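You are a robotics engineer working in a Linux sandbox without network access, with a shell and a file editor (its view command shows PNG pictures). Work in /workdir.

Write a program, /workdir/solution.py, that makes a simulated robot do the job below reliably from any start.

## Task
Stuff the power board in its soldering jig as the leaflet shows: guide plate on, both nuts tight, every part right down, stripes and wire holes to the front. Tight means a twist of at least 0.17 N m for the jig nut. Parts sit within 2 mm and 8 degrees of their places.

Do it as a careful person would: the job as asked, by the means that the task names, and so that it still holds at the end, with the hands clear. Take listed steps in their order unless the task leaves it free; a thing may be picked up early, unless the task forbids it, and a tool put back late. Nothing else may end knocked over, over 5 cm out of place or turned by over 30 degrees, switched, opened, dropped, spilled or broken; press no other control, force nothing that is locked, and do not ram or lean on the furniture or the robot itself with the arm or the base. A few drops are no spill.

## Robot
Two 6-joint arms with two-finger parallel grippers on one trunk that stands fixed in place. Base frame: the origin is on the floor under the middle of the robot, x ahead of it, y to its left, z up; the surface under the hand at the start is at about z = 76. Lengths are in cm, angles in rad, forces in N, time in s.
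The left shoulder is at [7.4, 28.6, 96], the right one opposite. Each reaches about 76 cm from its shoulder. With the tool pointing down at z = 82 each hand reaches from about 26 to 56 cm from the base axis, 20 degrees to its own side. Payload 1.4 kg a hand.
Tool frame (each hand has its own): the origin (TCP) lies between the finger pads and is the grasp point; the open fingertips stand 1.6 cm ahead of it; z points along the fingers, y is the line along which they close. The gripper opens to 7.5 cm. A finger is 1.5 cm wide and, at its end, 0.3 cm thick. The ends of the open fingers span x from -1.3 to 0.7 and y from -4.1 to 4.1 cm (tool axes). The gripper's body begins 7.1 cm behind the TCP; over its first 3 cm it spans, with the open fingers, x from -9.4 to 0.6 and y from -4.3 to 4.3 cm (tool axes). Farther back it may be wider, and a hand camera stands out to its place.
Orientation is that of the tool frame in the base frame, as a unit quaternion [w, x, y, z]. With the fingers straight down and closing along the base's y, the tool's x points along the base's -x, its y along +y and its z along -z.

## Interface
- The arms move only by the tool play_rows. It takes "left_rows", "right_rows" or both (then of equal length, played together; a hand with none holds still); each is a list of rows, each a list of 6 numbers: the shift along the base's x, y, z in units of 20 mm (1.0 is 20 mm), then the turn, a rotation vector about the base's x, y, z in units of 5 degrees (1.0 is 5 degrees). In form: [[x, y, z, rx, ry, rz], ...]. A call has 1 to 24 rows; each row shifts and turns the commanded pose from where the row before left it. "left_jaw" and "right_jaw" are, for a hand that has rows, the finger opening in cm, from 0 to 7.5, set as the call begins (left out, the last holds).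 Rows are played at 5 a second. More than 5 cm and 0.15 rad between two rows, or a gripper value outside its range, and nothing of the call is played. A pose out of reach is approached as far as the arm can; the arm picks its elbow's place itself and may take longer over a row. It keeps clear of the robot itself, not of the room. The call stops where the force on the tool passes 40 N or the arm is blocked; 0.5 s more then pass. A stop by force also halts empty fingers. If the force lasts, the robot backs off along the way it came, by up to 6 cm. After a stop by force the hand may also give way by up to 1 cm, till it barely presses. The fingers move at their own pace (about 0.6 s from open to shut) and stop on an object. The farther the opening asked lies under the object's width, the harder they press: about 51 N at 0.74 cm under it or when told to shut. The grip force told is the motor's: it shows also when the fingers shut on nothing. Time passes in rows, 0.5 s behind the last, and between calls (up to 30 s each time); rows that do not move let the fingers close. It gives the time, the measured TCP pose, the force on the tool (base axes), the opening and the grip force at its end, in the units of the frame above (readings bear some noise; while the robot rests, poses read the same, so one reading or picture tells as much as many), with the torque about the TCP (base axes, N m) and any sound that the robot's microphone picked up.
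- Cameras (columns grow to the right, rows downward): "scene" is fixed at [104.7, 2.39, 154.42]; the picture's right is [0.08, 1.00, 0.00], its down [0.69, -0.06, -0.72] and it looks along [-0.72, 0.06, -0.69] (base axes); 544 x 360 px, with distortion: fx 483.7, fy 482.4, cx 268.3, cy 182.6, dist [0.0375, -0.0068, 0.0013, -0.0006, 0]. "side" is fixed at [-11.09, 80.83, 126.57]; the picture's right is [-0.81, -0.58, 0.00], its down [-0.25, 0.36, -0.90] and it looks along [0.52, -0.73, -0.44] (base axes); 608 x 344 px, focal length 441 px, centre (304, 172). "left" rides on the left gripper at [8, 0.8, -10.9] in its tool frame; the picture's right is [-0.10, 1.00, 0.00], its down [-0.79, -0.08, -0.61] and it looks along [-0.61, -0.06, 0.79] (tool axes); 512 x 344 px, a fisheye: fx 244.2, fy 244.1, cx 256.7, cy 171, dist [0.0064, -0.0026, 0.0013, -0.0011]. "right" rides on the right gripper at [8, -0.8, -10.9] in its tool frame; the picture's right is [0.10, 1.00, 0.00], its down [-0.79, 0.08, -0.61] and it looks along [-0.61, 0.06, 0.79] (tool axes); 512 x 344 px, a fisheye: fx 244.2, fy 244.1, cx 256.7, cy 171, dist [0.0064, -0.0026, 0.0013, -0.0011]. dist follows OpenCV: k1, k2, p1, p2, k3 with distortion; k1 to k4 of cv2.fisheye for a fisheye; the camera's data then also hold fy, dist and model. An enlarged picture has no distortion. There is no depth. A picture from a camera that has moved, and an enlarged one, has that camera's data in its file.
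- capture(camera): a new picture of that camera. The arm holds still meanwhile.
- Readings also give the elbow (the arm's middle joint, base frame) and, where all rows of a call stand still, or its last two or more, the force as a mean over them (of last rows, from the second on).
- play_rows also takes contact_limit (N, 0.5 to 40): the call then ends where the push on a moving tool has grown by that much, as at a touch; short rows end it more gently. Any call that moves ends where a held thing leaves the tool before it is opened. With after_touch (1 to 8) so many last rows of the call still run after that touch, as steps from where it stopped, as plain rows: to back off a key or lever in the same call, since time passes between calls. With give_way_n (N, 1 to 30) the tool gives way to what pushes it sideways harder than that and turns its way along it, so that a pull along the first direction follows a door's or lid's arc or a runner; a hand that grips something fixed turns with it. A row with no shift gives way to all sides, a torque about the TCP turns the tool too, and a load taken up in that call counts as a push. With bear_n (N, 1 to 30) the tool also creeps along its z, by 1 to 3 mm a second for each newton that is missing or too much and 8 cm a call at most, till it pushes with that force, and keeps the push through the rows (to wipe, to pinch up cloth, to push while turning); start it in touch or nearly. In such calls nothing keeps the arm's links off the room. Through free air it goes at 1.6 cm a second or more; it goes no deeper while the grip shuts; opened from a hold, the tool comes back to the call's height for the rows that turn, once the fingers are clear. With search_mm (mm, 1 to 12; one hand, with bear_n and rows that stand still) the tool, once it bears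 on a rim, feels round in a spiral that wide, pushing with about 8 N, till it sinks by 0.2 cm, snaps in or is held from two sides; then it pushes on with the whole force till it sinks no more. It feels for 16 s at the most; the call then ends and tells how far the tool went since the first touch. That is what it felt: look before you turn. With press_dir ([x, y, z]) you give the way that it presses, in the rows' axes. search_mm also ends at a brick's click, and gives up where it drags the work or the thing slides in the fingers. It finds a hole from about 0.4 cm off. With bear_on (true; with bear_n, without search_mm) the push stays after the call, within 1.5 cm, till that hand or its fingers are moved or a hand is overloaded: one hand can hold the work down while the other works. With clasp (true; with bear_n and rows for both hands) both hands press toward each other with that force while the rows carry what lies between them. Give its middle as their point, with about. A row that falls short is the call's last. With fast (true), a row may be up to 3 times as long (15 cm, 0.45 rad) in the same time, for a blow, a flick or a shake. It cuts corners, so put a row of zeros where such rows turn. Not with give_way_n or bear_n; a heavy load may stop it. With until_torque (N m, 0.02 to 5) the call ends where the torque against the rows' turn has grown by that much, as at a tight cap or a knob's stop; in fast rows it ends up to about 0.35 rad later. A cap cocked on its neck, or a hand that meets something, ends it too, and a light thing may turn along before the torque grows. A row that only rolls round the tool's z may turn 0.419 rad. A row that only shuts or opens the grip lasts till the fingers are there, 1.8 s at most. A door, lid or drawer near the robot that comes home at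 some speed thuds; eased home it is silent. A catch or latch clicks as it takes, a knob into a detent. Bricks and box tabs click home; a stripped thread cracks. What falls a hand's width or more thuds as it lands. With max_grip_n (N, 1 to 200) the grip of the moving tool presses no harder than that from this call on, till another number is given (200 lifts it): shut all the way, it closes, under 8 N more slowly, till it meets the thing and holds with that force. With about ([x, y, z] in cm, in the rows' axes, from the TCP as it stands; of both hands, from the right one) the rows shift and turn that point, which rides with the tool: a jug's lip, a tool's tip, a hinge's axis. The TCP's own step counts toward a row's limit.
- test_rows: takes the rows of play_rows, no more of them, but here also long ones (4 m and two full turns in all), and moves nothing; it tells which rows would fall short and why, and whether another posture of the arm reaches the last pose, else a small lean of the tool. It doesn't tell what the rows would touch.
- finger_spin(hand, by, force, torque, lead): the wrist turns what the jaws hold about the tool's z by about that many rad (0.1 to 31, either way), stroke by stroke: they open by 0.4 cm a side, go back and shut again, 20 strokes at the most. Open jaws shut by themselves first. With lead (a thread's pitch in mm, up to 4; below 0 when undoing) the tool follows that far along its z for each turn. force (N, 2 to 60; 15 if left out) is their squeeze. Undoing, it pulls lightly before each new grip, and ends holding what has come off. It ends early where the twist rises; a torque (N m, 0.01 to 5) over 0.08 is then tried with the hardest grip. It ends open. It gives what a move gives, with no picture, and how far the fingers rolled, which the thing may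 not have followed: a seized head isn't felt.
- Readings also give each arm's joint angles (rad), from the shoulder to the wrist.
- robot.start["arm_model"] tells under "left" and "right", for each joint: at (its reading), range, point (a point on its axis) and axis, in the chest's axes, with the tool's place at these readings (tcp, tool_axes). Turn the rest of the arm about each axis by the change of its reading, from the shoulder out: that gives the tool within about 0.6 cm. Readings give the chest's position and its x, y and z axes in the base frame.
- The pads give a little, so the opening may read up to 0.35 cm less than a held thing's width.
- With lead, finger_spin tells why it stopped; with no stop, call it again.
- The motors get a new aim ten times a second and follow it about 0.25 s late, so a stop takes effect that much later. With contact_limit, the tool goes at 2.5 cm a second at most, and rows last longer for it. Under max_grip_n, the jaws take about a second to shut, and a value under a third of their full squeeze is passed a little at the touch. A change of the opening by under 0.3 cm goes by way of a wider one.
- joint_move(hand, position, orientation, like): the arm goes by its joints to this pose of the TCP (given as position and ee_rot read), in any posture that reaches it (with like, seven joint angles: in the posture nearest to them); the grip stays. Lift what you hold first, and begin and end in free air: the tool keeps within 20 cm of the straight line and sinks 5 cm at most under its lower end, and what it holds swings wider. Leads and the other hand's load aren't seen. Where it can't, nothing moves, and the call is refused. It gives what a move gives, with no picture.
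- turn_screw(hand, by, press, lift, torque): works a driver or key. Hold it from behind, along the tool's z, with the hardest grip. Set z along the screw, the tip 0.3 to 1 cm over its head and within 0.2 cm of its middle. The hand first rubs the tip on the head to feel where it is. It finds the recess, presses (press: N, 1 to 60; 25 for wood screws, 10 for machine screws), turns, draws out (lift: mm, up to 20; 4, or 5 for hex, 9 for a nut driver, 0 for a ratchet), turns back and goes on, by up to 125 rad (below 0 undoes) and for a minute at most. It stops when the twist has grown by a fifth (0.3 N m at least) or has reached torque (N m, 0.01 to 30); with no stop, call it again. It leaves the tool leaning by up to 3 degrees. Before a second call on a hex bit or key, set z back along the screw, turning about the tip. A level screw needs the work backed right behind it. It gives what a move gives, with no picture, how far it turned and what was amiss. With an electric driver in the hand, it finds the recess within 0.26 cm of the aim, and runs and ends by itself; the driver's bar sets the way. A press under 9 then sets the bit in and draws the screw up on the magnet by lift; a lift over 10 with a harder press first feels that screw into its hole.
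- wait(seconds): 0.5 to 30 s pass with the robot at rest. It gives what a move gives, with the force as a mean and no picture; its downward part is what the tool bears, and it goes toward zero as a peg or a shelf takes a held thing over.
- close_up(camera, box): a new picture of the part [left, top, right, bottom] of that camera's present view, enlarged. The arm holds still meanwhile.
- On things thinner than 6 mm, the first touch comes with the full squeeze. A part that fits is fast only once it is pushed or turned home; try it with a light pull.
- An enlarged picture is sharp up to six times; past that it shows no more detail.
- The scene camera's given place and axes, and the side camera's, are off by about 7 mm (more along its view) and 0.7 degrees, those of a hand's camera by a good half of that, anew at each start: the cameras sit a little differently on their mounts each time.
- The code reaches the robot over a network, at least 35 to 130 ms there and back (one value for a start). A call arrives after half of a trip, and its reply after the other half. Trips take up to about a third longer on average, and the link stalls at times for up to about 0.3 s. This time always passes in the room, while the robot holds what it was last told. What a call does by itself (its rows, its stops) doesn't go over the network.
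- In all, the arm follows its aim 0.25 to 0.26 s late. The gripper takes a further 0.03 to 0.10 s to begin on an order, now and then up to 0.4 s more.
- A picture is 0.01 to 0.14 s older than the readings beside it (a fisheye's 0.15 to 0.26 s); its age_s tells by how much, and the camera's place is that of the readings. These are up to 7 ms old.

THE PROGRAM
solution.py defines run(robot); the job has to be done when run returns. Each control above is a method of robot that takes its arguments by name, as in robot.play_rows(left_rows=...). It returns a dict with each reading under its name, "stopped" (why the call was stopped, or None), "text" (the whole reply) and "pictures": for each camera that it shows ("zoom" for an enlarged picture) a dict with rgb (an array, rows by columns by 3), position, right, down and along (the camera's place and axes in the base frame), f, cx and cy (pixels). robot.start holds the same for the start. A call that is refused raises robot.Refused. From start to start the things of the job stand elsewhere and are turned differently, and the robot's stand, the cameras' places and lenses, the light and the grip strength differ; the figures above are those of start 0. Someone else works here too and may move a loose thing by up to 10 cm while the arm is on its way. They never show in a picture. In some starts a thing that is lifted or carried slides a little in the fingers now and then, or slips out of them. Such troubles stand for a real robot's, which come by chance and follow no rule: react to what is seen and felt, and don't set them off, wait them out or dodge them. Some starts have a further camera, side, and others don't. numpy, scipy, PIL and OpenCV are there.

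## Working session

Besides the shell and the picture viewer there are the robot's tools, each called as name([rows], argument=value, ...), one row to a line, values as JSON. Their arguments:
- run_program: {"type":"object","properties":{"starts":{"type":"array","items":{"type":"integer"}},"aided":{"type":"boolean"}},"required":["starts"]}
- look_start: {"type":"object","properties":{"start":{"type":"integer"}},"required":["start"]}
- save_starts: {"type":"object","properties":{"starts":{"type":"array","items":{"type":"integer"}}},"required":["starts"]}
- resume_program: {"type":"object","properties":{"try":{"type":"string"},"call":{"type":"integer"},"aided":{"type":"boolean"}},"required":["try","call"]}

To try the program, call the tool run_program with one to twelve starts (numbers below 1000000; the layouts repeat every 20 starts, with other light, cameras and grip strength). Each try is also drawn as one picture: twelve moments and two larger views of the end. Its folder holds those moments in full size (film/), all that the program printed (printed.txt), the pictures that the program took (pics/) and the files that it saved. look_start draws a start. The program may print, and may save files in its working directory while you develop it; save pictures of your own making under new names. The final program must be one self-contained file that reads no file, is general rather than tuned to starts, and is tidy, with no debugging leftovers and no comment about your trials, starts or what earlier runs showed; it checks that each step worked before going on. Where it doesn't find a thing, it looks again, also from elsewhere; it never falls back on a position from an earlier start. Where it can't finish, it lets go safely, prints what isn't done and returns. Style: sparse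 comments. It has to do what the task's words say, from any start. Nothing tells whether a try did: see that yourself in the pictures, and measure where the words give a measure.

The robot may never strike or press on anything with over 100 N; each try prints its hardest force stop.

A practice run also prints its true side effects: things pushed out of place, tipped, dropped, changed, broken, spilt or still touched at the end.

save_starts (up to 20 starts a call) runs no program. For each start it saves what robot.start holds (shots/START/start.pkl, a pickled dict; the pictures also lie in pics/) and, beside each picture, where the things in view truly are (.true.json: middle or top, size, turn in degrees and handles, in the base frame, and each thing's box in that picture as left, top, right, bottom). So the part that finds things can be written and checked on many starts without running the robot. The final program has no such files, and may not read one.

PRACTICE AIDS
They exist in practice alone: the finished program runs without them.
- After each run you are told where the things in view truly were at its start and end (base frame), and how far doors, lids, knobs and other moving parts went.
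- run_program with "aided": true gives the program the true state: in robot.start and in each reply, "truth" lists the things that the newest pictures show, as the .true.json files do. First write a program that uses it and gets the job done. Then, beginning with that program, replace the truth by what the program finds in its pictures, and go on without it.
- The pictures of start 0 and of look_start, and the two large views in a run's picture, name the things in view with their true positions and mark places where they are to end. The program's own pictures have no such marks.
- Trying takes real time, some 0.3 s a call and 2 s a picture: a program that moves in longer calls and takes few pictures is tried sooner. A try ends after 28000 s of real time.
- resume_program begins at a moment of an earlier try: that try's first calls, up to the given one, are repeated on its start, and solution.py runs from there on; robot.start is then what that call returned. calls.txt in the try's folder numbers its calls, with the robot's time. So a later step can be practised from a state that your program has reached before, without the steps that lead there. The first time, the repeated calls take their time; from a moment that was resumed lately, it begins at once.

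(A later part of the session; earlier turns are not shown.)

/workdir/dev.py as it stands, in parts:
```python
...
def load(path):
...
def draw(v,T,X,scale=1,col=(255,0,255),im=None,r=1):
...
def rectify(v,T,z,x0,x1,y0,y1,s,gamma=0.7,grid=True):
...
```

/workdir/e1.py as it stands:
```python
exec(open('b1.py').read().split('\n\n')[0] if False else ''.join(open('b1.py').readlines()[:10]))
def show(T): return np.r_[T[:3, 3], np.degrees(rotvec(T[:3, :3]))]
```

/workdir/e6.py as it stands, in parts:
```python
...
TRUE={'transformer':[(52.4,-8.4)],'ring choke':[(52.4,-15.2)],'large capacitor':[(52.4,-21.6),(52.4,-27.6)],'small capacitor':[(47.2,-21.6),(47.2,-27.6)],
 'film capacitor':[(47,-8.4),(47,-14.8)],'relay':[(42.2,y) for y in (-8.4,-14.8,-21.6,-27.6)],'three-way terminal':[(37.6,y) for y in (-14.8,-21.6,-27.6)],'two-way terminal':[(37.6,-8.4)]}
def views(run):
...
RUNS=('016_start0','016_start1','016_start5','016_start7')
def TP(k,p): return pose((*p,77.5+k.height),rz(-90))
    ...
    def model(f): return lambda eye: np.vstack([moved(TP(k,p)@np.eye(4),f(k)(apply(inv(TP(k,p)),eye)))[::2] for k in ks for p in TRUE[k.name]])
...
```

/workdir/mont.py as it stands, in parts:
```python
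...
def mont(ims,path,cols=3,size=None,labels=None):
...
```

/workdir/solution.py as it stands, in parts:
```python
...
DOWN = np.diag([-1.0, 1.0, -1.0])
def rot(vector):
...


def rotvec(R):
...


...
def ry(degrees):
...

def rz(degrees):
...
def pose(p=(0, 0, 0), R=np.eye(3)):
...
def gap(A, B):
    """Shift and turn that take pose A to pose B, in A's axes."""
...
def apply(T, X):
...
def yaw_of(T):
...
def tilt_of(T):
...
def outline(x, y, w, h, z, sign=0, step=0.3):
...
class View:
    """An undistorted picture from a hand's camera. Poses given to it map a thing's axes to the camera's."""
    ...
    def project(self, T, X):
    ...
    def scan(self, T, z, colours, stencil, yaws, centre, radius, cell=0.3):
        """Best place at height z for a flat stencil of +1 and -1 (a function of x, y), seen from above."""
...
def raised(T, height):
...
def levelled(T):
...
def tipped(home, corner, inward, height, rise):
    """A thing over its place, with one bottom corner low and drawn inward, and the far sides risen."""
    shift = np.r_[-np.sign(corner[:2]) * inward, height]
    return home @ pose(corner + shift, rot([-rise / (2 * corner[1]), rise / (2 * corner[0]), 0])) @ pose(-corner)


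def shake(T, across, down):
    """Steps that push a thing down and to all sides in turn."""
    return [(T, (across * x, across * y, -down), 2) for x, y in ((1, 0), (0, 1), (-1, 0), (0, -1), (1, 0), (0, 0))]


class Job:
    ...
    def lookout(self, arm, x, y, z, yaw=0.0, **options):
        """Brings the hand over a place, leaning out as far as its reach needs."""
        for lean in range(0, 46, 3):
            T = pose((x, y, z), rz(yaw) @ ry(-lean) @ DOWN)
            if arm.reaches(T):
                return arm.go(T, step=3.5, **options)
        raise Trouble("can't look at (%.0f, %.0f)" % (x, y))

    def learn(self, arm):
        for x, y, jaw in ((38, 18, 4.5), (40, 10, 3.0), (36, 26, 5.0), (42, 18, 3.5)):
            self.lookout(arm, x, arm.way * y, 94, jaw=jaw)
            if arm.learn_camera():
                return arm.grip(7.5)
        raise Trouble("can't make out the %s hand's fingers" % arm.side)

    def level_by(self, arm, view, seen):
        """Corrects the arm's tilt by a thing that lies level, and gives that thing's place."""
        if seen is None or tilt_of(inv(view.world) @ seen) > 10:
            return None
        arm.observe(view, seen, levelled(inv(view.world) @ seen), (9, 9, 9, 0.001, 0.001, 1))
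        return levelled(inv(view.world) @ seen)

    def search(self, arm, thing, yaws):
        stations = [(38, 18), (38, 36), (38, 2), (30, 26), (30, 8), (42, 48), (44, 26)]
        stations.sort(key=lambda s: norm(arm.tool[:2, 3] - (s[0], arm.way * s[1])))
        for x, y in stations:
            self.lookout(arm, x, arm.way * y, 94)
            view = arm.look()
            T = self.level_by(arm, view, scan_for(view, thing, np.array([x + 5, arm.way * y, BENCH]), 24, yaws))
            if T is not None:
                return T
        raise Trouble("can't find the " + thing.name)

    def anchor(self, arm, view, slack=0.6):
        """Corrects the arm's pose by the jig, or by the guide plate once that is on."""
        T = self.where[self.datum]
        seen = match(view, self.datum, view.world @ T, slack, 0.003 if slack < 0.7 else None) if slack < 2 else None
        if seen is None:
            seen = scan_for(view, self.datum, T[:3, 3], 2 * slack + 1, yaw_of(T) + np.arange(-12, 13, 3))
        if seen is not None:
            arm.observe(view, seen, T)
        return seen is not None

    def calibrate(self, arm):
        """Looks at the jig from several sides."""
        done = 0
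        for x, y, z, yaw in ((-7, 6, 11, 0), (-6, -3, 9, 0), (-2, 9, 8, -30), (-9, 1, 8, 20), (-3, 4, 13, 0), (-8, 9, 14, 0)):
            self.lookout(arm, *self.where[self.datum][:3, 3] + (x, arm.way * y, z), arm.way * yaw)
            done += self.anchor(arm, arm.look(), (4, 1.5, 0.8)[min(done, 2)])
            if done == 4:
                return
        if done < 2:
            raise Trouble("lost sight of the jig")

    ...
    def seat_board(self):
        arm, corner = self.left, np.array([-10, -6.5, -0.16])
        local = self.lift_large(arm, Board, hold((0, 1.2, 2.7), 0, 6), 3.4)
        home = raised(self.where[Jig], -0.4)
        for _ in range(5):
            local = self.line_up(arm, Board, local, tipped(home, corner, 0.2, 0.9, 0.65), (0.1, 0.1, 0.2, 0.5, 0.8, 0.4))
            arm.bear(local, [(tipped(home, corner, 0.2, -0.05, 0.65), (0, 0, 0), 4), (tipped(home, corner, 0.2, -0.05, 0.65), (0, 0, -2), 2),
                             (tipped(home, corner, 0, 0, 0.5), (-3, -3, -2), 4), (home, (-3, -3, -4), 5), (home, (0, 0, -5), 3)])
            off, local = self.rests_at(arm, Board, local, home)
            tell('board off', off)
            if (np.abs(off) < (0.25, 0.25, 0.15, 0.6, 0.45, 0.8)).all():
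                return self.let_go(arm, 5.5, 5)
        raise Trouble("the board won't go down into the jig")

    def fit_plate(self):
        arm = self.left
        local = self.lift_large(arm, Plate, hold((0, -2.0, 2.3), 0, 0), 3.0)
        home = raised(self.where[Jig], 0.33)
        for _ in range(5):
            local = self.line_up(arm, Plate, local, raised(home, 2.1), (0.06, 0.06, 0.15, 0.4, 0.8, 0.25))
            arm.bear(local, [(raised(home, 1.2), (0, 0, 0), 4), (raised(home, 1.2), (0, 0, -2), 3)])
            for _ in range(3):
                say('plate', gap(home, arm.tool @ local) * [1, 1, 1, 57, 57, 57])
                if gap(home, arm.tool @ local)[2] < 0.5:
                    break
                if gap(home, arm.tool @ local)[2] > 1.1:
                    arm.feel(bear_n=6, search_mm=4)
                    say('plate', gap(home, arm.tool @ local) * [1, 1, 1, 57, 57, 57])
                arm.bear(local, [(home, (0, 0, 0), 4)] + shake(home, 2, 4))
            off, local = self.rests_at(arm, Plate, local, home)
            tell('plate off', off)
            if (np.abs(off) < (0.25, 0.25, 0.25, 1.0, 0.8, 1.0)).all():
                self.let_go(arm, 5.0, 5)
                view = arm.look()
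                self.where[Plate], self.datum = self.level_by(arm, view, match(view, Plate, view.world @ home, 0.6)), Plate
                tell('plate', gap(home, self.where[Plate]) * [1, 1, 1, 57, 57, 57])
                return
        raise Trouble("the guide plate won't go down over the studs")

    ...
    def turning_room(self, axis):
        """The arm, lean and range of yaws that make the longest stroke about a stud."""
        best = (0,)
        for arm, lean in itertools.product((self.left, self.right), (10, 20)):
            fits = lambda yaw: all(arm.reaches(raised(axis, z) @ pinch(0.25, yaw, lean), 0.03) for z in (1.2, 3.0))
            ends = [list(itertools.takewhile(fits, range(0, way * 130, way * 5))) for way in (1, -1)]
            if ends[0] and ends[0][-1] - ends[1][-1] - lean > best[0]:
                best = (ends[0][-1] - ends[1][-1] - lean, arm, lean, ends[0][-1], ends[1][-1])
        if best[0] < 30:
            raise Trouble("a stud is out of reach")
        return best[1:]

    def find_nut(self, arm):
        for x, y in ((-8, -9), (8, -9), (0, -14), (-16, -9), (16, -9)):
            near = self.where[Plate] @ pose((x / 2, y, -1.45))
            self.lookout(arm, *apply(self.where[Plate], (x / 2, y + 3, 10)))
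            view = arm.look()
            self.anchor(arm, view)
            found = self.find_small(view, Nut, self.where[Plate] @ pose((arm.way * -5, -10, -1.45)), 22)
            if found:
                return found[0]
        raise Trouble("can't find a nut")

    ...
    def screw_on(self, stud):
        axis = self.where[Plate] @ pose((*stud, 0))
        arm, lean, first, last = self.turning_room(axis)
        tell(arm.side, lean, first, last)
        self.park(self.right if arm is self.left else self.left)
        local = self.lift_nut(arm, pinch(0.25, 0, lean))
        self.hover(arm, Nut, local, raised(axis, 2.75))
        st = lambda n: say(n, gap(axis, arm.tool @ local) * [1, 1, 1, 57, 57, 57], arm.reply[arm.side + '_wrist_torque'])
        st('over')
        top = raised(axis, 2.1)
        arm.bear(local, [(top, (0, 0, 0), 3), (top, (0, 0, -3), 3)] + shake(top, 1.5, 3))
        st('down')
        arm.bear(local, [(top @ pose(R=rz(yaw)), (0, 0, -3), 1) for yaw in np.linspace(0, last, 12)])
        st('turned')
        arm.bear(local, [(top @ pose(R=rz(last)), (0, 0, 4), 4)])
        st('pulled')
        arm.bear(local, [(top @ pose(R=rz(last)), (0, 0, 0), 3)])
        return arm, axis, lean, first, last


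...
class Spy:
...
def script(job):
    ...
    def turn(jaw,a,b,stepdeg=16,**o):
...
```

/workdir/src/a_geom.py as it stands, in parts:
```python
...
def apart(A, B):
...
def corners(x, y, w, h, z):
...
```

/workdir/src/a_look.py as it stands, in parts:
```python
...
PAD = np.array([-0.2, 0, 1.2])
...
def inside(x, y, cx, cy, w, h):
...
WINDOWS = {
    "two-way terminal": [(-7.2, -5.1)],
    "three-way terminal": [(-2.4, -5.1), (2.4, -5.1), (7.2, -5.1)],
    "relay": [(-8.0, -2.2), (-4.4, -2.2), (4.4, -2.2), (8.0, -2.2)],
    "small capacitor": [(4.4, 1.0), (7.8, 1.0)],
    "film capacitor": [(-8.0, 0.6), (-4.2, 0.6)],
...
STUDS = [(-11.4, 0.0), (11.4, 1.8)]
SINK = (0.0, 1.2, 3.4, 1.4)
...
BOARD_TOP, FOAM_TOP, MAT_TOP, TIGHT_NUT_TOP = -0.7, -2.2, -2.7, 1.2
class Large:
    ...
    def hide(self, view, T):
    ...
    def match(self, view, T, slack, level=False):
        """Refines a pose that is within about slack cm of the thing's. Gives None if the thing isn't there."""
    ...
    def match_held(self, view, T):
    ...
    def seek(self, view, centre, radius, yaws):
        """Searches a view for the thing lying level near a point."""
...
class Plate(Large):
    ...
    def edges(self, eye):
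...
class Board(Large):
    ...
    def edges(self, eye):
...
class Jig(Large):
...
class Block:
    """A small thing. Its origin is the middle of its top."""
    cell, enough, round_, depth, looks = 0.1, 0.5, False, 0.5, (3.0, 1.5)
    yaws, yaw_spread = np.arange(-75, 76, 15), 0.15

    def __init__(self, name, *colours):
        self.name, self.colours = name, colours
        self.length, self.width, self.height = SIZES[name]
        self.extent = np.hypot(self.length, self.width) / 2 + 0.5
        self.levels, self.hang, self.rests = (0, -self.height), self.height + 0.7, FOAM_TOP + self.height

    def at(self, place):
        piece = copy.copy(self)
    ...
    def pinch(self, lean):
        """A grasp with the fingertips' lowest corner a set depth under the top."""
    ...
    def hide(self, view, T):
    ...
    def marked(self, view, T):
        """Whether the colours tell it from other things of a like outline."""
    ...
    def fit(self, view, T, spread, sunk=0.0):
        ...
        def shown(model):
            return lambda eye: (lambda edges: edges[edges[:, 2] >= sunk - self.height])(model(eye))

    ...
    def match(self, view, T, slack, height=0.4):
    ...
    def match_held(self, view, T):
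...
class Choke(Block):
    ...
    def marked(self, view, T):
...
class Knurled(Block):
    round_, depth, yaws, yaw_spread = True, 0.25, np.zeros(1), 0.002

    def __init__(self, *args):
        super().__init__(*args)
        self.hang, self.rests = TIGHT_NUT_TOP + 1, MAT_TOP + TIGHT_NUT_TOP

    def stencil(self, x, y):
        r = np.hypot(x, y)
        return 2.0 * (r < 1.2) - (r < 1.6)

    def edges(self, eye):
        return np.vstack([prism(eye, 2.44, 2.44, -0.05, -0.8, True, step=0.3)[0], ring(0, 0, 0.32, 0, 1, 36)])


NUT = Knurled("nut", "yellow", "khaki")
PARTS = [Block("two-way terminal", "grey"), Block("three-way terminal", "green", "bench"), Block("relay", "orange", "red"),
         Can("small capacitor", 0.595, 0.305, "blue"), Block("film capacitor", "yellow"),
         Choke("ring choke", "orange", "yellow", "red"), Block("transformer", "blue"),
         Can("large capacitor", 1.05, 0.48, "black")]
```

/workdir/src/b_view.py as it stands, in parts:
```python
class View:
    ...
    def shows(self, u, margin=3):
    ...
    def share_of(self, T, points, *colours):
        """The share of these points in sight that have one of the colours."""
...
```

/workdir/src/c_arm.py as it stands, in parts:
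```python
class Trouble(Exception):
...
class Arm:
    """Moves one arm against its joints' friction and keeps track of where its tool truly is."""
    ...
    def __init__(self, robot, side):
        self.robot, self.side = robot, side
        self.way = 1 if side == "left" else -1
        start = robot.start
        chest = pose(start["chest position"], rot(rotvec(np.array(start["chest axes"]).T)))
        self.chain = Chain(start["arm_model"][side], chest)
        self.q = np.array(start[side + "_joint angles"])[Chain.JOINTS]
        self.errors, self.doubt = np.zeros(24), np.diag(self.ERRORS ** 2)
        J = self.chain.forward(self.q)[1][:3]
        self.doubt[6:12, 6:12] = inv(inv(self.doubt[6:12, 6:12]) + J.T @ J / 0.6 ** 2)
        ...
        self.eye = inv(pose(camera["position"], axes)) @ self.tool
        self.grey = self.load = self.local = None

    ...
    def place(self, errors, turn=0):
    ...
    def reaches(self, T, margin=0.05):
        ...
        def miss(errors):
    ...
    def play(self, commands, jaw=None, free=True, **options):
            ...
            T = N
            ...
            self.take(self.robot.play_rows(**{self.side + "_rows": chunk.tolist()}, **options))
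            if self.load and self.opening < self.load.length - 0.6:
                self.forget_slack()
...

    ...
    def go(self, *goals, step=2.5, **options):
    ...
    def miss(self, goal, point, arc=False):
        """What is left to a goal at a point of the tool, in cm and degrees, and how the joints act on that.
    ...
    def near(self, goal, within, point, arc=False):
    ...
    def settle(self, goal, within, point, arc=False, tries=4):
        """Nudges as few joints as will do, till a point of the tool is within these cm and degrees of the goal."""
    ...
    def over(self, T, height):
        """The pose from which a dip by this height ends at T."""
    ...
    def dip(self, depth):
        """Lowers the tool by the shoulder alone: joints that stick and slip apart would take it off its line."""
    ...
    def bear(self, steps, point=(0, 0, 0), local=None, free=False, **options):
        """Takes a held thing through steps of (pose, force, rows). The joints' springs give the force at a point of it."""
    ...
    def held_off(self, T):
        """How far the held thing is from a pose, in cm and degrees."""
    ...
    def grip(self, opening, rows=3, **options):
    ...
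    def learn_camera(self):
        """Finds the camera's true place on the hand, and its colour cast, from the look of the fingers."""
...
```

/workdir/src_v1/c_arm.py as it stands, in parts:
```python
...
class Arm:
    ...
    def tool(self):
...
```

```bash
cd /workdir && python - <<'E'
s=open('src/a_look.py').read()
s=s.replace("edges[edges[:, 2] >= sunk - self.height]","edges[edges[:, 2] > sunk - self.height - 0.01]")
s=s.replace("0.1, 0.5, False, 0.5, (3.0, 1.5)","0.1, 0.5, False, 0.45, (3.0, 1.5)")
s=s.replace("    yaws, yaw_spread = np.arange(-75, 76, 15), 0.15\n","    yaws, yaw_spread, likely = np.arange(-75, 76, 15), 0.15, (24, 0, 0)\n")
s=s.replace("round_, depth, yaws, yaw_spread = True, 0.25, np.zeros(1), 0.002","round_, depth, yaws, yaw_spread, likely = True, 0.25, np.zeros(1), 0.002, (-2, -7, 0)")
open('src/a_look.py','w').write(s)
s=open('src/c_arm.py').read()
s=s.replace("self.opening < self.load.length - 0.6","self.opening < self.span - 0.6")
s=s.replace("self.grey = self.load = self.local = None","self.grey = self.load = self.local = self.span = None")
open('src/c_arm.py','w').write(s)
E
cat > src/d_job.py <<'E'


BENCH = 78.0
FAIR = np.array([0.12, 0.12, 0.2, 1.0, 1.0, 1.0])
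LEANS = range(12, 28, 3)
STATIONS = [(44, 10, 90.5), (44, 18, 92), (44, 26, 90.5), (38, 13, 90), (37, 27, 91), (44, 35, 91), (50, 20, 91),
            (40, 3, 91), (31, 18, 91), (50, 28, 90)]


def tipped(home, corner, inward, height, rise):
    """A thing over its place, with one bottom corner low and drawn inward, and the far sides risen."""
    shift = np.r_[-np.sign(corner[:2]) * inward, height]
    slope = rise / (2 * corner[:2])
    return home @ pose(corner + shift, rot([-slope[1], slope[0], 0])) @ pose(-corner)


def shake(T, across, down):
    """Steps that push a thing down and to all sides in turn."""
    return [(T, (across * x, across * y, -down), 2) for x, y in ((1, 0), (0, 1), (-1, 0), (0, -1), (1, 0), (0, 0))]


def turned(axis, height, yaw):
    return raised(axis, height) @ pose(R=rz(yaw))


class Job:
    def __init__(self, robot):
        self.arms = self.left, self.right = Arm(robot, "left"), Arm(robot, "right")
        self.jig, self.board, self.plate = Jig(), Board(), Plate()
        self.datum, self.clear = self.jig, BENCH + 6
        self.wanted = {NUT.name: len(STUDS), **{name: len(windows) for name, windows in WINDOWS.items()}}
        self.loose, self.missed, self.vacant = [], [], []

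    # Getting about

    def aloft(self, arm, T):
        """A pose of the tool, raised till the hand and its load clear everything on the bench."""
        return raised(T, max(0, self.clear + (arm.load.hang if arm.load else 2) - T[2, 3]))

    def park(self, arm):
        arm.go(self.aloft(arm, arm.tool), pose((32, arm.way * 30, 94), DOWN), step=4)

    def travel(self, arm, goal, **options):
        for other in self.arms:
            if other is not arm and other.way * other.tool[1, 3] < 28:
                self.park(other)
        if apart(goal, arm.tool) < 2:
            return arm.go(goal, step=1.2, **options)
        return arm.go(self.aloft(arm, arm.tool), self.aloft(arm, goal), goal, step=3.0, **options)

    def lookout(self, arm, x, y, z, yaw=0.0, jaw=7.5):
        """Brings the hand over a place, leaning out as far as its reach needs."""
        for lean in range(0, 46, 3):
            T = pose((x, y, z), rz(yaw) @ ry(-lean) @ DOWN)
            if arm.reaches(T):
                return self.travel(arm, T, jaw=jaw)

    # Finding things

    def learn(self, arm):
        for x, y, jaw in ((38, 18, 4.5), (40, 10, 3.0), (36, 26, 5.0), (42, 18, 3.5)):
            self.lookout(arm, x, arm.way * y, 94, jaw=jaw)
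            if arm.learn_camera():
                return
        raise Trouble("can't make out the %s hand's fingers" % arm.side)

    def level_by(self, arm, view, seen):
        """Corrects the arm's tilt by a thing that lies level, and gives that thing's place."""
        if seen is None or tilt_of(inv(view.world) @ seen) > 10:
            return None
        arm.observe(view, seen, levelled(inv(view.world) @ seen), (9, 9, 9, 0.001, 0.001, 1))
        return levelled(inv(view.world) @ seen)

    def search(self, thing, yaws=np.arange(0, 360, 4)):
        arm = self.left
        stations = [(38, 18), (38, 36), (38, 2), (30, 26), (30, 8), (42, 48), (44, 26)]
        for x, y in sorted(stations, key=lambda s: norm(arm.tool[:2, 3] - s)):
            self.lookout(arm, x, y, 94)
            view = arm.look()
            thing.place = self.level_by(arm, view, thing.seek(view, np.array([x + 5, y, BENCH]), 24, yaws))
            if thing.place is not None:
                return
        raise Trouble("can't find the " + thing.name)

    def anchor(self, arm, view, slack=0.6, seek=True):
        """Corrects the arm's pose by the jig, or by the guide plate once that is on."""
        T = self.datum.place
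        seen = self.datum.match(view, view.world @ T, slack, slack < 0.7) if slack < 2 else None
        if seen is None and seek:
            seen = self.datum.seek(view, T[:3, 3], 2 * slack + 1, yaw_of(T) + np.arange(-12, 13, 3))
        if seen is not None:
            arm.observe(view, seen, T)
        return seen is not None

    def calibrate(self, arm):
        """Looks at the jig from several sides."""
        done = 0
        for x, y, z, yaw in ((-7, 6, 11, 0), (-6, -3, 9, 0), (-2, 9, 8, -30), (-9, 1, 8, 20), (-3, 4, 13, 0), (-8, 9, 14, 0)):
            self.lookout(arm, *self.datum.place[:3, 3] + (x, arm.way * y, z), arm.way * yaw)
            done += self.anchor(arm, arm.look(), (4, 1.5, 0.8)[min(done, 2)])
            if done == 4:
                return
        if done < 2:
            raise Trouble("lost sight of the jig")

    def spot(self, view, kind, x, y, radius):
        """The places near a point where a view shows a loose small thing of a kind."""
        plate, places = self.plate.place, []
        for T in view.scan(kind, np.array([x, y, plate[2, 3] + kind.rests]), radius, yaw_of(plate) + kind.yaws)[:8]:
            seen = kind.match(view, view.world @ T, 0.4)
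            if seen is not None and not inside(*gap(plate, inv(view.world) @ seen)[:2], 0, 0, 30, 17):
                places.append(levelled(inv(view.world) @ seen))
        return places

    def pieces(self, kind, among=None):
        return [piece for piece in (self.loose if among is None else among) if piece.name == kind.name]

    def doubts(self, piece):
        return sum(apart(piece.place, other.place) < 1.5 for other in self.pieces(piece, self.missed))

    def take_stock(self, kind):
        """Looks over the bench till it knows of enough loose things of a kind, and notes the others on its way."""
        missed = self.pieces(kind, self.missed)
        likely = missed[-1].place[:2, 3] if missed else apply(self.plate.place, kind.likely)[:2]
        stations = [(arm, (x, arm.way * y, z)) for arm in self.arms for x, y, z in STATIONS]
        for arm, station in sorted(stations, key=lambda s: norm(likely - s[1][:2])):
            if sum(not self.doubts(piece) for piece in self.pieces(kind)) >= self.wanted[kind.name]:
                return
            self.lookout(arm, *station)
            view = arm.look()
            self.anchor(arm, view, seek=False)
            for other in [NUT] + PARTS:
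                for T in self.spot(view, other, *station[:2], 15) if self.wanted[other.name] else ():
                    if all(apart(T, piece.place) > 1.5 for piece in self.pieces(other)):
                        self.loose.append(other.at(T))
        if not self.pieces(kind):
            raise Trouble("can't find a " + kind.name)

    def sight_large(self, arm, thing):
        view, before = arm.look(Arm.MIDDLE), thing.place
        seen = thing.match(view, view.world @ before, 0.8)
        if seen is None:
            seen = thing.seek(view, before[:3, 3], 14, np.arange(0, 360, 4))
        thing.place = self.level_by(arm, view, seen)
        if thing.place is None or norm(gap(before, thing.place)[:3]) > 1.5:
            raise Trouble("the %s isn't where it was" % thing.name)

    def sight_small(self, arm, piece):
        view = arm.look(Arm.MIDDLE)
        self.anchor(arm, view, seek=False)
        seen = piece.match(view, view.world @ piece.place, 0.5)
        places = self.spot(view, piece, *piece.place[:2, 3], 1.5) if seen is None else [levelled(inv(view.world) @ seen)]
        if not places:
            self.missed.append(piece)
            raise Trouble("a %s isn't where it was" % piece.name)
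        piece.place = places[0]

    # Handling

    def pick(self, arm, thing, grasp):
        small = isinstance(thing, Block)
        if thing in self.loose:
            self.loose.remove(thing)
        for height in thing.looks:
            self.travel(arm, raised(thing.place, height) @ grasp, jaw=thing.length + 2.0)
            (self.sight_small if small else self.sight_large)(arm, thing)
        arm.go(thing.place @ grasp, step=0.6)
        arm.settle(thing.place @ grasp, FAIR, PAD)
        local = inv(arm.tool) @ thing.place
        arm.grip(0)
        if not -0.55 < arm.opening - thing.length < 0.3:
            arm.grip(thing.length + 2.0)
            raise Trouble("the fingers missed the " + thing.name)
        if small:
            # The pads centre a small thing, and turn it till its ends lie flat on them.
            skew = np.cross(local[:3, 0], grasp[0, :3])
            skew -= thing.round_ * (skew @ local[:3, 2]) * local[:3, 2]
            local = pose(local[:3, 3] * (1, 0, 1), rot(skew) @ local[:3, :3])
        arm.load, arm.local, arm.span = thing, local, arm.opening
        arm.go(self.aloft(arm, arm.tool), step=1.5)
        if small:
            self.check_load(arm, arm.look(Arm.NEAR))

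    def check_load(self, arm, view):
        seen = arm.load.match_held(view, arm.eye @ arm.local)
        if seen is not None:
            arm.local = inv(arm.eye) @ seen
        arm.load.hide(view, arm.eye @ arm.local)

    def glance(self, arm):
        """Looks how the load sits in the hand, and where the hand is over the jig."""
        view = arm.look(Arm.MIDDLE if isinstance(arm.load, Block) else Arm.WIDE)
        self.check_load(arm, view)
        self.anchor(arm, view)

    def line_up(self, arm, landing, height, within, point=(0, 0, 0)):
        """Brings the held thing to where a dip by this height lands a point of it within these cm and degrees."""
        if apart(arm.tool @ arm.local, landing) > 3:
            self.travel(arm, self.aloft(arm, landing @ inv(arm.local)))
            self.glance(arm)
        for attempt in range(4):
            goal, spot = arm.over(landing @ inv(arm.local), height), apply(arm.local, point)
            if attempt == 0:
                arm.go(goal, step=0.8)
            elif arm.near(goal, 1.4 * np.array(within), spot, arc=True):
                return
            arm.settle(goal, np.array(within), spot, arc=True)
            self.glance(arm)

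    def let_go(self, arm, play, height):
        arm.load = None
        arm.go(arm.tool, free=False, rest=0)
        arm.grip(arm.opening + play)
        arm.go(raised(arm.tool, height), step=1.0)

    def put_down(self, arm, T):
        thing = arm.load
        self.travel(arm, self.aloft(arm, T @ inv(arm.local)))
        arm.go(raised(T, 0.8) @ inv(arm.local), step=1.2)
        arm.bear([(T, (0, 0, 0), 3), (T, (0, 0, -2.5), 3)])
        thing.place = levelled(arm.tool @ arm.local)
        self.let_go(arm, 2.0, 3)
        if isinstance(thing, Block):
            self.loose.append(thing)

    def put_back(self):
        for arm in self.arms:
            if arm.load:
                self.put_down(arm, arm.load.place)

    def persist(self, step, *args):
        """Tries a step again where it goes wrong."""
        for left in range(4, -1, -1):
            try:
                return step(*args)
            except Trouble as trouble:
                if not left:
                    raise
                print("Trying again:", trouble)
                self.put_back()

    # The leaflet's steps

    def survey(self):
        self.learn(self.right)
        self.learn(self.left)
        self.search(self.jig, np.arange(-150, -29, 4))
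        self.clear = self.jig.place[2, 3] + 4.2
        self.calibrate(self.left)

    def seat_board(self):
        arm, board, corner = self.left, self.board, np.array([-10, -6.5, -0.16])
        if board.place is None:
            self.search(board)
        self.pick(arm, board, board.grasp)
        home = raised(self.jig.place, -0.4)
        for _ in range(3):
            self.line_up(arm, tipped(home, corner, 0.22, 0.5, 0.65), 0.6, (0.1, 0.1, 0.25, 0.5, 0.8, 0.4))
            arm.dip(1.3)
            arm.bear([(tipped(home, corner, 0.1, -0.05, 0.65), (0, 0, -2), 2), (tipped(home, corner, 0, 0, 0.5), (-3, -3, -2), 4),
                      (home, (-3, -3, -4), 5), (home, (0, 0, -5), 3)])
            self.glance(arm)
            if (np.abs(arm.held_off(home)) < (0.25, 0.25, 0.15, 0.6, 0.45, 0.8)).all():
                return self.let_go(arm, 2.0, 5)
        raise Trouble("the board won't go down into the jig")

    def fit_plate(self):
        arm, plate = self.left, self.plate
        if plate.place is None:
            self.search(plate)
        self.pick(arm, plate, plate.grasp)
        home = raised(self.jig.place, 0.33)
        for _ in range(4):
            self.line_up(arm, raised(home, 2.0), 1.0, (0.06, 0.06, 0.25, 0.4, 0.8, 0.25))
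            arm.dip(1.9)
            if arm.held_off(home)[2] > 1.2:
                arm.bear(shake(raised(home, 1.4), 1.5, 1.5))
            for _ in range(3):
                if 0.2 < arm.held_off(home)[2] < 1.5:
                    arm.bear([(raised(home, max(0, arm.held_off(home)[2] - 1.2)), (0, 0, 0), 3)] + shake(home, 2, 3))
            self.glance(arm)
            if (np.abs(arm.held_off(home)) < (0.25, 0.25, 0.3, 1.0, 0.8, 1.0)).all():
                break
            arm.go(raised(arm.tool, 3 - arm.held_off(home)[2]), step=0.6)
        else:
            raise Trouble("the guide plate won't go down over the studs")
        self.let_go(arm, 2.0, 5)
        plate.place, plate.blocks = home, plate.blocks + [(*SINK, 2.6 + BOARD_TOP)]
        self.sight_large(arm, plate)
        self.datum = plate

    def turning_room(self, axis):
        """The arm, lean and range of yaws that make the longest stroke about a stud."""
        best = (0,)
        for arm, lean in itertools.product(self.arms, (10, 20)):
            def fits(yaw):
                return all(arm.reaches(turned(axis, z, yaw) @ NUT.pinch(lean), 0.03) for z in (1.2, 3.0))

            ends = [list(itertools.takewhile(fits, range(0, way * 130, way * 5))) for way in (1, -1)]
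            if ends[0] and ends[0][-1] - ends[1][-1] - lean > best[0]:
                best = (ends[0][-1] - ends[1][-1] - lean, arm, lean, ends[0][-1], ends[1][-1])
        if best[0] < 30:
            raise Trouble("a stud is out of reach")
        return best[1:]

    def start_nut(self, axis, arm, lean, first, last):
        """Sets a nut on a stud and turns it till a light pull doesn't lift it."""
        self.take_stock(NUT)
        nut = min(self.pieces(NUT), key=lambda piece: (self.doubts(piece), apart(piece.place, axis)))
        self.pick(arm, nut, nut.pinch(lean))
        start = min(first - 10, last + 120)
        for _ in range(4):
            self.line_up(arm, turned(axis, 2.6, start), 0.6, (0.05, 0.05, 0.25, 1.0, 1.0, 4.0))
            arm.dip(1.4)
            arm.bear(shake(turned(axis, 2.1, start), 1.5, 3))
            say('nut down', arm.held_off(turned(axis, 0, start)))
            arm.bear([(turned(axis, 2.1, yaw), (0, 0, -3), 1) for yaw in np.linspace(start, last, 12)])
            say('nut turned', arm.held_off(turned(axis, 0, last)))
            arm.bear([(turned(axis, 2.1, last), (0, 0, 4), 4)])
            say('nut pulled', arm.held_off(turned(axis, 0, last)))
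            if (np.abs(arm.held_off(turned(axis, 2.0, last))[:3]) < 0.35).all():
                arm.bear([(turned(axis, 2.1, last), (0, 0, 0), 3)])
                arm.load = None
                self.wanted[NUT.name] -= 1
                return
            arm.go(turned(axis, 3.3, last) @ inv(arm.local), step=0.6)
        raise Trouble("the nut won't start on its stud")

    def regrip(self, axis, height, arm, lean, first, last):
        """Opens the hand, swings it back round a nut, and gives the nut's height."""
        grasp = NUT.pinch(lean)
        arm.grip(NUT.length + 2, rows=2)
        swing = [(turned(axis, height + 0.5, yaw), (0, 0, 0), 1) for yaw in np.linspace(last, first, (first - last) // 22 + 2)]
        arm.bear(swing + [(turned(axis, height, first), (0, 0, 0), 2)], local=inv(grasp), free=True, fast=True)
        view = arm.look(Arm.MIDDLE)
        self.anchor(arm, view)
        seen = NUT.fit(view, view.world @ raised(axis, height), (0.03, 0.03, 0.3, 0.002, 0.002, 0.002))
        say('nut', seen is not None and gap(axis, inv(view.world) @ seen)[:3])
        if seen is not None:
            height = gap(axis, inv(view.world) @ seen)[2]
        arm.settle(turned(axis, height, first) @ grasp, np.array([0.25, 0.25, 0.15, 2, 2, 4]), PAD, tries=3)
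        return height

    def twist(self, arm, axis, height, first, last, step, **options):
        """Turns the nut in the fingers, and gives the twist at the end."""
        steps = [(turned(axis, height, yaw), (0, 0, 0), 1) for yaw in np.linspace(first, last, int((first - last) / step) + 2)]
        arm.bear(steps, local=inv(arm.tool) @ turned(axis, height, first), **options)
        return arm.reply[arm.side + "_wrist_torque"][2]

    def least_lean(self, arm, kind, *places):
        for lean in LEANS:
            grasps = [T @ kind.pinch(lean) for T in places]
            if all(arm.reaches(T) and arm.reaches(raised(T, self.clear + kind.hang - T[2, 3])) for T in grasps):
                return lean
        return np.inf

    def best_way(self, kind, goal):
        """The least lean, and the arm and the piece, for taking a loose part to a place."""
        ways = [(self.least_lean(arm, kind, piece.place, goal), arm, piece) for arm in self.arms for piece in self.pieces(kind)]
        return min(ways, key=lambda way: way[0] + 20 * self.doubts(way[2]))

    def pass_on(self, kind, home):
        """Sets a part down on a free spot of the foam from where the other arm can take it home."""
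        def effort(spot):
            onward = min(self.least_lean(arm, kind, raised(spot, kind.height), home) for arm in self.arms)
            return onward if np.isinf(onward) else onward + self.best_way(kind, raised(spot, kind.height))[0]

        spot = min(self.vacant, key=effort, default=None)
        if spot is None or np.isinf(effort(spot)):
            raise Trouble("no arm reaches both a %s and its window" % kind.name)
        goal = raised(spot, kind.height)
        lean, arm, piece = self.best_way(kind, goal)
        self.pick(arm, piece, piece.pinch(lean))
        self.travel(arm, self.aloft(arm, goal @ inv(arm.local)))
        view = arm.look(Arm.MIDDLE)
        self.check_load(arm, view)
        self.anchor(arm, view, seek=False)
        room = np.vstack([outline(0, 0, kind.length * k, kind.width * k, 0) for k in (0.3, 0.7, 1.1)])
        if view.share_of(view.world @ spot, room, "pink", "brown") < 0.9:
            self.vacant = [other for other in self.vacant if other is not spot]
            raise Trouble("something stands on the spot for the " + kind.name)
        self.put_down(arm, goal)

    def insert(self, arm, home):
        """Dips one corner of the held part into its window, pushes it into the window's corner and rights it."""
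        part = arm.load
        corner = np.r_[np.array([-arm.way * part.length, -part.width]) * (0.354 if part.round_ else 0.5), -part.height]
        rise, side = 0.1 + 0.1 * np.abs(corner[:2]), -arm.way
        for inward in (0.22, 0.35, 0.15):
            landing = tipped(home, corner, inward, -BOARD_TOP - 0.8 * rise.min(), rise)
            self.line_up(arm, landing, 0.8, (0.07, 0.07, 0.25, 1.5, 1.5, 0.7), corner)
            arm.dip(1.2)
            note(arm, 'dipped', home, corner)
            caught = tipped(home, corner, 0, 0.45, rise)
            arm.bear([(caught, (4 * side, 0, -1), 3), (caught, (3 * side, -4, -1), 3)], corner)
            note(arm, 'pushed', home, corner)
            arm.bear([(raised(home, 0.4), (2 * side, -2, -2), 3), (home, (0, 0, -3), 3)], corner)
            note(arm, 'pressed', home, corner)
            for _ in range(2):
                off = arm.held_off(home)
                if off[2] > 0.15 and norm(off[:2]) < 0.4:
                    arm.bear(shake(home, 2.5, 3), (0, 0, -part.height))
                    note(arm, 'shaken', home, corner)
            if (np.abs(arm.held_off(home)[:3]) < 0.3).all():
                return
            arm.go(raised(arm.tool, 1.5), step=0.6)
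        raise Trouble("the %s won't go into its window" % part.name)

    def seated(self, arm, kind, home):
        view = arm.look(Arm.MIDDLE)
        self.anchor(arm, view)
        seen = kind.fit(view, view.world @ home, (0.15, 0.15, 0.4, 0.002, 0.002, kind.yaw_spread), 0.9)
        say('seated', seen is not None and gap(home, inv(view.world) @ seen) * [1, 1, 1, 57, 57, 57])
        return seen is not None and (np.abs(gap(home, inv(view.world) @ seen)) < (0.2, 0.2, 0.2, 1, 1, 0.14)).all()

    def fit_part(self, kind, window):
        home = self.plate.place @ pose((*window, BOARD_TOP + kind.height))
        self.take_stock(kind)
        if np.isinf(self.best_way(kind, home)[0]):
            self.pass_on(kind, home)
        lean, arm, piece = self.best_way(kind, home)
        if np.isinf(lean):
            raise Trouble("no arm reaches both a %s and its window" % kind.name)
        self.pick(arm, piece, piece.pinch(lean))
        self.insert(arm, home)
        self.let_go(arm, 0.8, 2.5)
        self.vacant.append(pose((*piece.place[:2, 3], self.plate.place[2, 3] + FOAM_TOP), self.plate.place[:3, :3]))
        self.plate.blocks.append((*window, kind.length, kind.width, BOARD_TOP + kind.height))
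        self.wanted[kind.name] -= 1
        return self.seated(arm, kind, home), arm.side, lean
E
cat > harness.py <<'E'


import pickle, time, traceback, sys
np.set_printoptions(linewidth=200, suppress=True, precision=2)
class Dev:
    calls = 0; views = []; moves = []; clock = 0; n = 0; t0 = time.time(); infos = {}
def say(*a): print('[%d %.0fs]' % (Dev.calls, Dev.clock), *a, file=open('log.txt', 'a'))
def tell(*a): say(*a); print('[%d %.0fs]' % (Dev.calls, Dev.clock), *a)
def note(arm, word, home, corner):
    say(word, apply(inv(home) @ arm.tool @ arm.local, corner) - corner, arm.held_off(home), 'F', np.array(arm.reply[arm.side + '_ft_force']))
class Spy:
    def __init__(s, r): s._r = r; s.start = r.start; s.Refused = r.Refused
    def __getattr__(s, k):
        f = getattr(s._r, k)
        def g(**kw):
            r = f(**kw); Dev.calls += 1; Dev.clock = r.get('clock', Dev.clock)
            if 'truth' in r: Dev.truth = r['truth']
            if r.get('stopped') or k not in ('play_rows', 'close_up', 'capture') or 'bear_n' in kw or 'sound' in r['text'] or 'heard' in r['text']:
                say('CALL', k, {a: b for a, b in kw.items() if 'rows' not in a}, [l for l in r['text'].split('\n') if not l.startswith(('left_', 'right_', 'chest', 'clock', 'left j', 'right j'))])
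            return r
        return g
def flush():
    for v in Dev.views:
        im = v.rgb.copy()
        im[v.hidden > 0] = im[v.hidden > 0] * 0.8
        for T, e, share in v.marks:
            for u in v.project(T, e[:, :3]):
                if np.abs(u).max() < 3000: cv2.circle(im, (int(u[0] * 16), int(u[1] * 16)), 10, (255, 0, 255) if share > 0.6 else (255, 0, 0), -1, cv2.LINE_AA, 4)
        cv2.putText(im, '%d %s' % (v.call, ' '.join('%.2f' % m[2] for m in v.marks)), (4, 14), 0, 0.45, (255, 255, 0), 1)
        cv2.imwrite('o%04d.jpg' % v.call, im[:, :, ::-1])
        ok, png = cv2.imencode('.png', v.rgb)
        pickle.dump(dict(png=png, f=v.f, c=v.centre, world=v.world, marks=[(m[0], m[2]) for m in v.marks], **v.info), open('d%04d.pkl' % v.call, 'wb'))
    Dev.views = []
_look, _fit, _play = Arm.look, View.fit, Arm.play
def look(s, *a, **k):
    flush()
    v = _look(s, *a, **k); v.call = Dev.calls; v.marks = []
    job = Dev.job
    v.info = dict(side=s.side, eye=s.eye, tool=s.tool, opening=s.opening, grey=s.grey, q=s.q, load=s.load and s.load.name, local=s.local,
                  plate=job.plate.place, jig=job.jig.place, blocks=list(job.plate.blocks))
    Dev.views.append(v); return v
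def fit(s, T, model, spread, reaches=(6, 3, 1.5), *a, **k):
    T, share = _fit(s, T, model, spread, reaches, *a, **k)
    if reaches[-1] < 3 and hasattr(s, 'marks'): s.marks.append((T, model(inv(T)[:3, 3]) if callable(model) else model, share))
    return T, share
def play(s, commands, *a, **k):
    q, c, b = s.q, s.command, s.band
    r = _play(s, commands, *a, **k)
    Dev.moves.append((Dev.calls, s.side, q, c, np.array(commands), s.q, b, k.get('free', True), s.tool, s.reply.get(s.side + '_ft_force') + s.reply[s.side + '_wrist_torque'] + s.reply[s.side + '_position'] + s.reply[s.side + '_joint angles'], sys._getframe(1).f_code.co_name))
    return r
Arm.look, View.fit, Arm.play = look, fit, play
def show(T): return np.r_[T[:3, 3], np.degrees(rotvec(T[:3, :3]))]
def trace(cls, name, fmt):
    f = getattr(cls, name)
    def g(s, *a, **k):
        n = Dev.calls; r = f(s, *a, **k); say(name, fmt(s, a, k, r, Dev.calls - n)); return r
    setattr(cls, name, g)
trace(Arm, 'settle', lambda s, a, k, r, n: (bool(s.near(*a[:3], k.get('arc', False))), n, s.miss(a[0], a[2], k.get('arc', False))[0]))
trace(Arm, 'go', lambda s, a, k, r, n: (s.side, a[-1][:3, 3], 'miss', s.miss(a[-1], (0, 0, 0))[0]))
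trace(Arm, 'grip', lambda s, a, k, r, n: (a, s.opening, s.squeeze))
trace(Arm, 'held_off', lambda s, a, k, r, n: r)
trace(Job, 'sight_small', lambda s, a, k, r, n: (a[1].name, gap(s.plate.place, a[1].place) * [1, 1, 1, 57, 57, 57]))
trace(Job, 'sight_large', lambda s, a, k, r, n: (a[1].name, gap(s.jig.place, a[1].place) * [1, 1, 1, 57, 57, 57]))
trace(Job, 'take_stock', lambda s, a, k, r, n: n and [(p.name[:5], gap(s.plate.place, p.place)[:3]) for p in s.loose])
_observe, _check = Arm.observe, Job.check_load
def observe(s, view, *a, **k):
    T = s.tool; r = _observe(s, view, *a, **k); say('observe', s.side, -s.miss(T, (0, 0, 0))[0], view.points); return r
def check(s, arm, view):
    L = arm.local; _check(s, arm, view); say('load', arm.load.name, 'NOT SEEN' if L is arm.local else gap(L, arm.local) * [1, 1, 1, 57, 57, 57], '%.2f' % view.marks[-1][2], view.points)
Arm.observe, Job.check_load = observe, check
def run(robot):
    robot = Spy(robot)
    Dev.job = job = Job(robot)
    Dev.robot = robot
    try:
        script(job)
    except Exception:
        traceback.print_exc(file=sys.stdout)
    flush()
    pickle.dump(Dev.moves, open('moves.pkl', 'wb'))
    tell('END wall %.0f' % (time.time() - Dev.t0))
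E
cat > build.py <<'E'
import sys,glob
src=''.join(open(f).read() for f in sorted(glob.glob('/workdir/src/*.py')))
if len(sys.argv)>1:
    src+=open('/workdir/harness.py').read()+'\n'+open(sys.argv[1]).read()
compile(src,'s','exec'); open('/workdir/solution.py','w').write(src)
E
cat > f1.py <<'E'
exec(open('e6.py').read())
R=pickle.load(open('reg.pkl','rb'))
from collections import defaultdict
G=defaultdict(list);B=defaultdict(list);N=defaultdict(int)
t=time.time();nv=0
for run in RUNS:
    cp,V=views(run)
    for vi,v in enumerate(V):
        v.world,s,_=R[run,vi]
        if s<0.8: continue
        nv+=1
        for k in PARTS:
            for T in v.scan(k,np.array([45.7,-18,77.5+k.height]),17,-90+k.yaws)[:8]:
                F=k.fit(v,v.world@T,(0.4,0.4,0.4,0.002,0.002,0.15))
                if F is None: continue
                m=k.marked(v,F)
                F=inv(v.world)@F
                e=min((gap(TP(k,p),F) for p in TRUE[k.name]),key=lambda g:norm(g[:2]))
                (G if norm(e[:2])<0.7 else B)[k.name].append((m,v.points,*(e*[1,1,1,57,57,57])[[0,1,2,5]],vi,int(run[-1])))
print((time.time()-t)/nv,nv)
for k in PARTS:
    g=np.array(G[k.name]);b=np.array(B[k.name]).reshape(-1,8)
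    print(k.name,len(g),'marked',g[:,0].mean().round(2),'err med',np.median(g[:,2:6],0),'sd',g[:,2:6].std(0),'max',np.abs(g[:,2:6]).max(0))
    print('    false',len(b),[tuple(r[[1,2,3,6,7]].round(1).tolist()) for r in b if r[0]])
E
python f1.py
```

```text
1.6664699460123922 91
two-way terminal 37 marked 1.0 err med [ 0.006 -0.012  0.07   0.263] sd [0.035 0.021 0.085 0.998] max [0.129 0.069 0.299 2.368]
    false 5 [(50.0, 3.0, 18.3, 3.0, 1.0), (56.0, 3.0, 18.2, 3.0, 5.0), (45.0, -3.9, 14.6, 7.0, 5.0), (58.0, -4.1, 14.8, 7.0, 7.0), (47.0, 3.9, 19.0, 23.0, 7.0)]
three-way terminal 117 marked 1.0 err med [-0.004 -0.007  0.059  0.179] sd [0.029 0.031 0.11  0.376] max [0.108 0.132 0.559 1.399]
    false 0 []
relay 191 marked 1.0 err med [ 0.006 -0.002  0.022  0.179] sd [0.03  0.034 0.074 0.464] max [0.221 0.125 0.276 3.362]
    false 0 []
small capacitor 106 marked 0.87 err med [-0.007  0.053 -0.071 -0.08 ] sd [0.044 0.084 0.084 0.682] max [0.164 0.283 0.214 2.593]
    false 1 []
film capacitor 110 marked 1.0 err med [ 0.003 -0.012  0.021  0.107] sd [0.028 0.042 0.056 0.288] max [0.116 0.168 0.156 0.944]
    false 0 []
ring choke 48 marked 0.77 err med [-0.009  0.115 -0.165  0.002] sd [0.083 0.101 0.15  0.989] max [0.243 0.481 0.63  3.3  ]
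    false 27 []
transformer 51 marked 1.0 err med [-0.001 -0.002 -0.     0.049] sd [0.04  0.117 0.178 0.167] max [0.136 0.674 1.065 0.402]
    false 1 [(98.0, -0.3, 0.8, 0.0, 1.0)]
large capacitor 80 marked 0.4 err med [ 0.011  0.107 -0.087  0.183] sd [0.058 0.068 0.068 0.401] max [0.195 0.291 0.251 1.098]
    false 0 []
```

```bash
cd /workdir && cat > f2.py <<'E'
exec(open('e6.py').read())
R=pickle.load(open('reg.pkl','rb'))
ims=[]
F=pose((0,0,0),np.array([[1,0,0],[0,0,-1],[0,1,0.]]))  # plane coordinates: x, z -> front face
for k in (PARTS[0],PARTS[1],PARTS[5],PARTS[3],PARTS[7]):
    c=[]
    for run in RUNS:
        cp,V=views(run)
        for vi,v in enumerate(V):
            W,s,n=R[run,vi]
            if s<0.85: continue
            for p in TRUE[k.name]:
                T=W@TP(k,p); eye=inv(T)[:3,3]
                if T[2,3]>1 and v.shows(v.project(T,corners(0,0,k.length,k.width,0)),10).all() and eye[1]<-4: c.append((-v.f/T[2,3]*abs(eye[1])/norm(eye),run,vi,v,T))
    c.sort(key=lambda a:a[0])
    for _,run,vi,v,T in c[:4]:
        if k.name[:4] in('ring','smal','larg'):
            im=draw(v,T,k.edges(inv(T)[:3,3]),3); u=(v.project(T,(0,0,-1.5))*3).astype(int); im=np.pad(im,((200,200),(200,200),(0,0)))[u[1]:u[1]+400,u[0]:u[0]+400]
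        else: im=rectify(v,T@pose((0,-k.width/2,0))@F,0,-1.6,1.6,-2.6,0.6,125)
        ims.append(cv2.resize(im,(320,320)))
mont(ims,'v/a.png',4)
E
python f2.py
```

```text
(no output)
```

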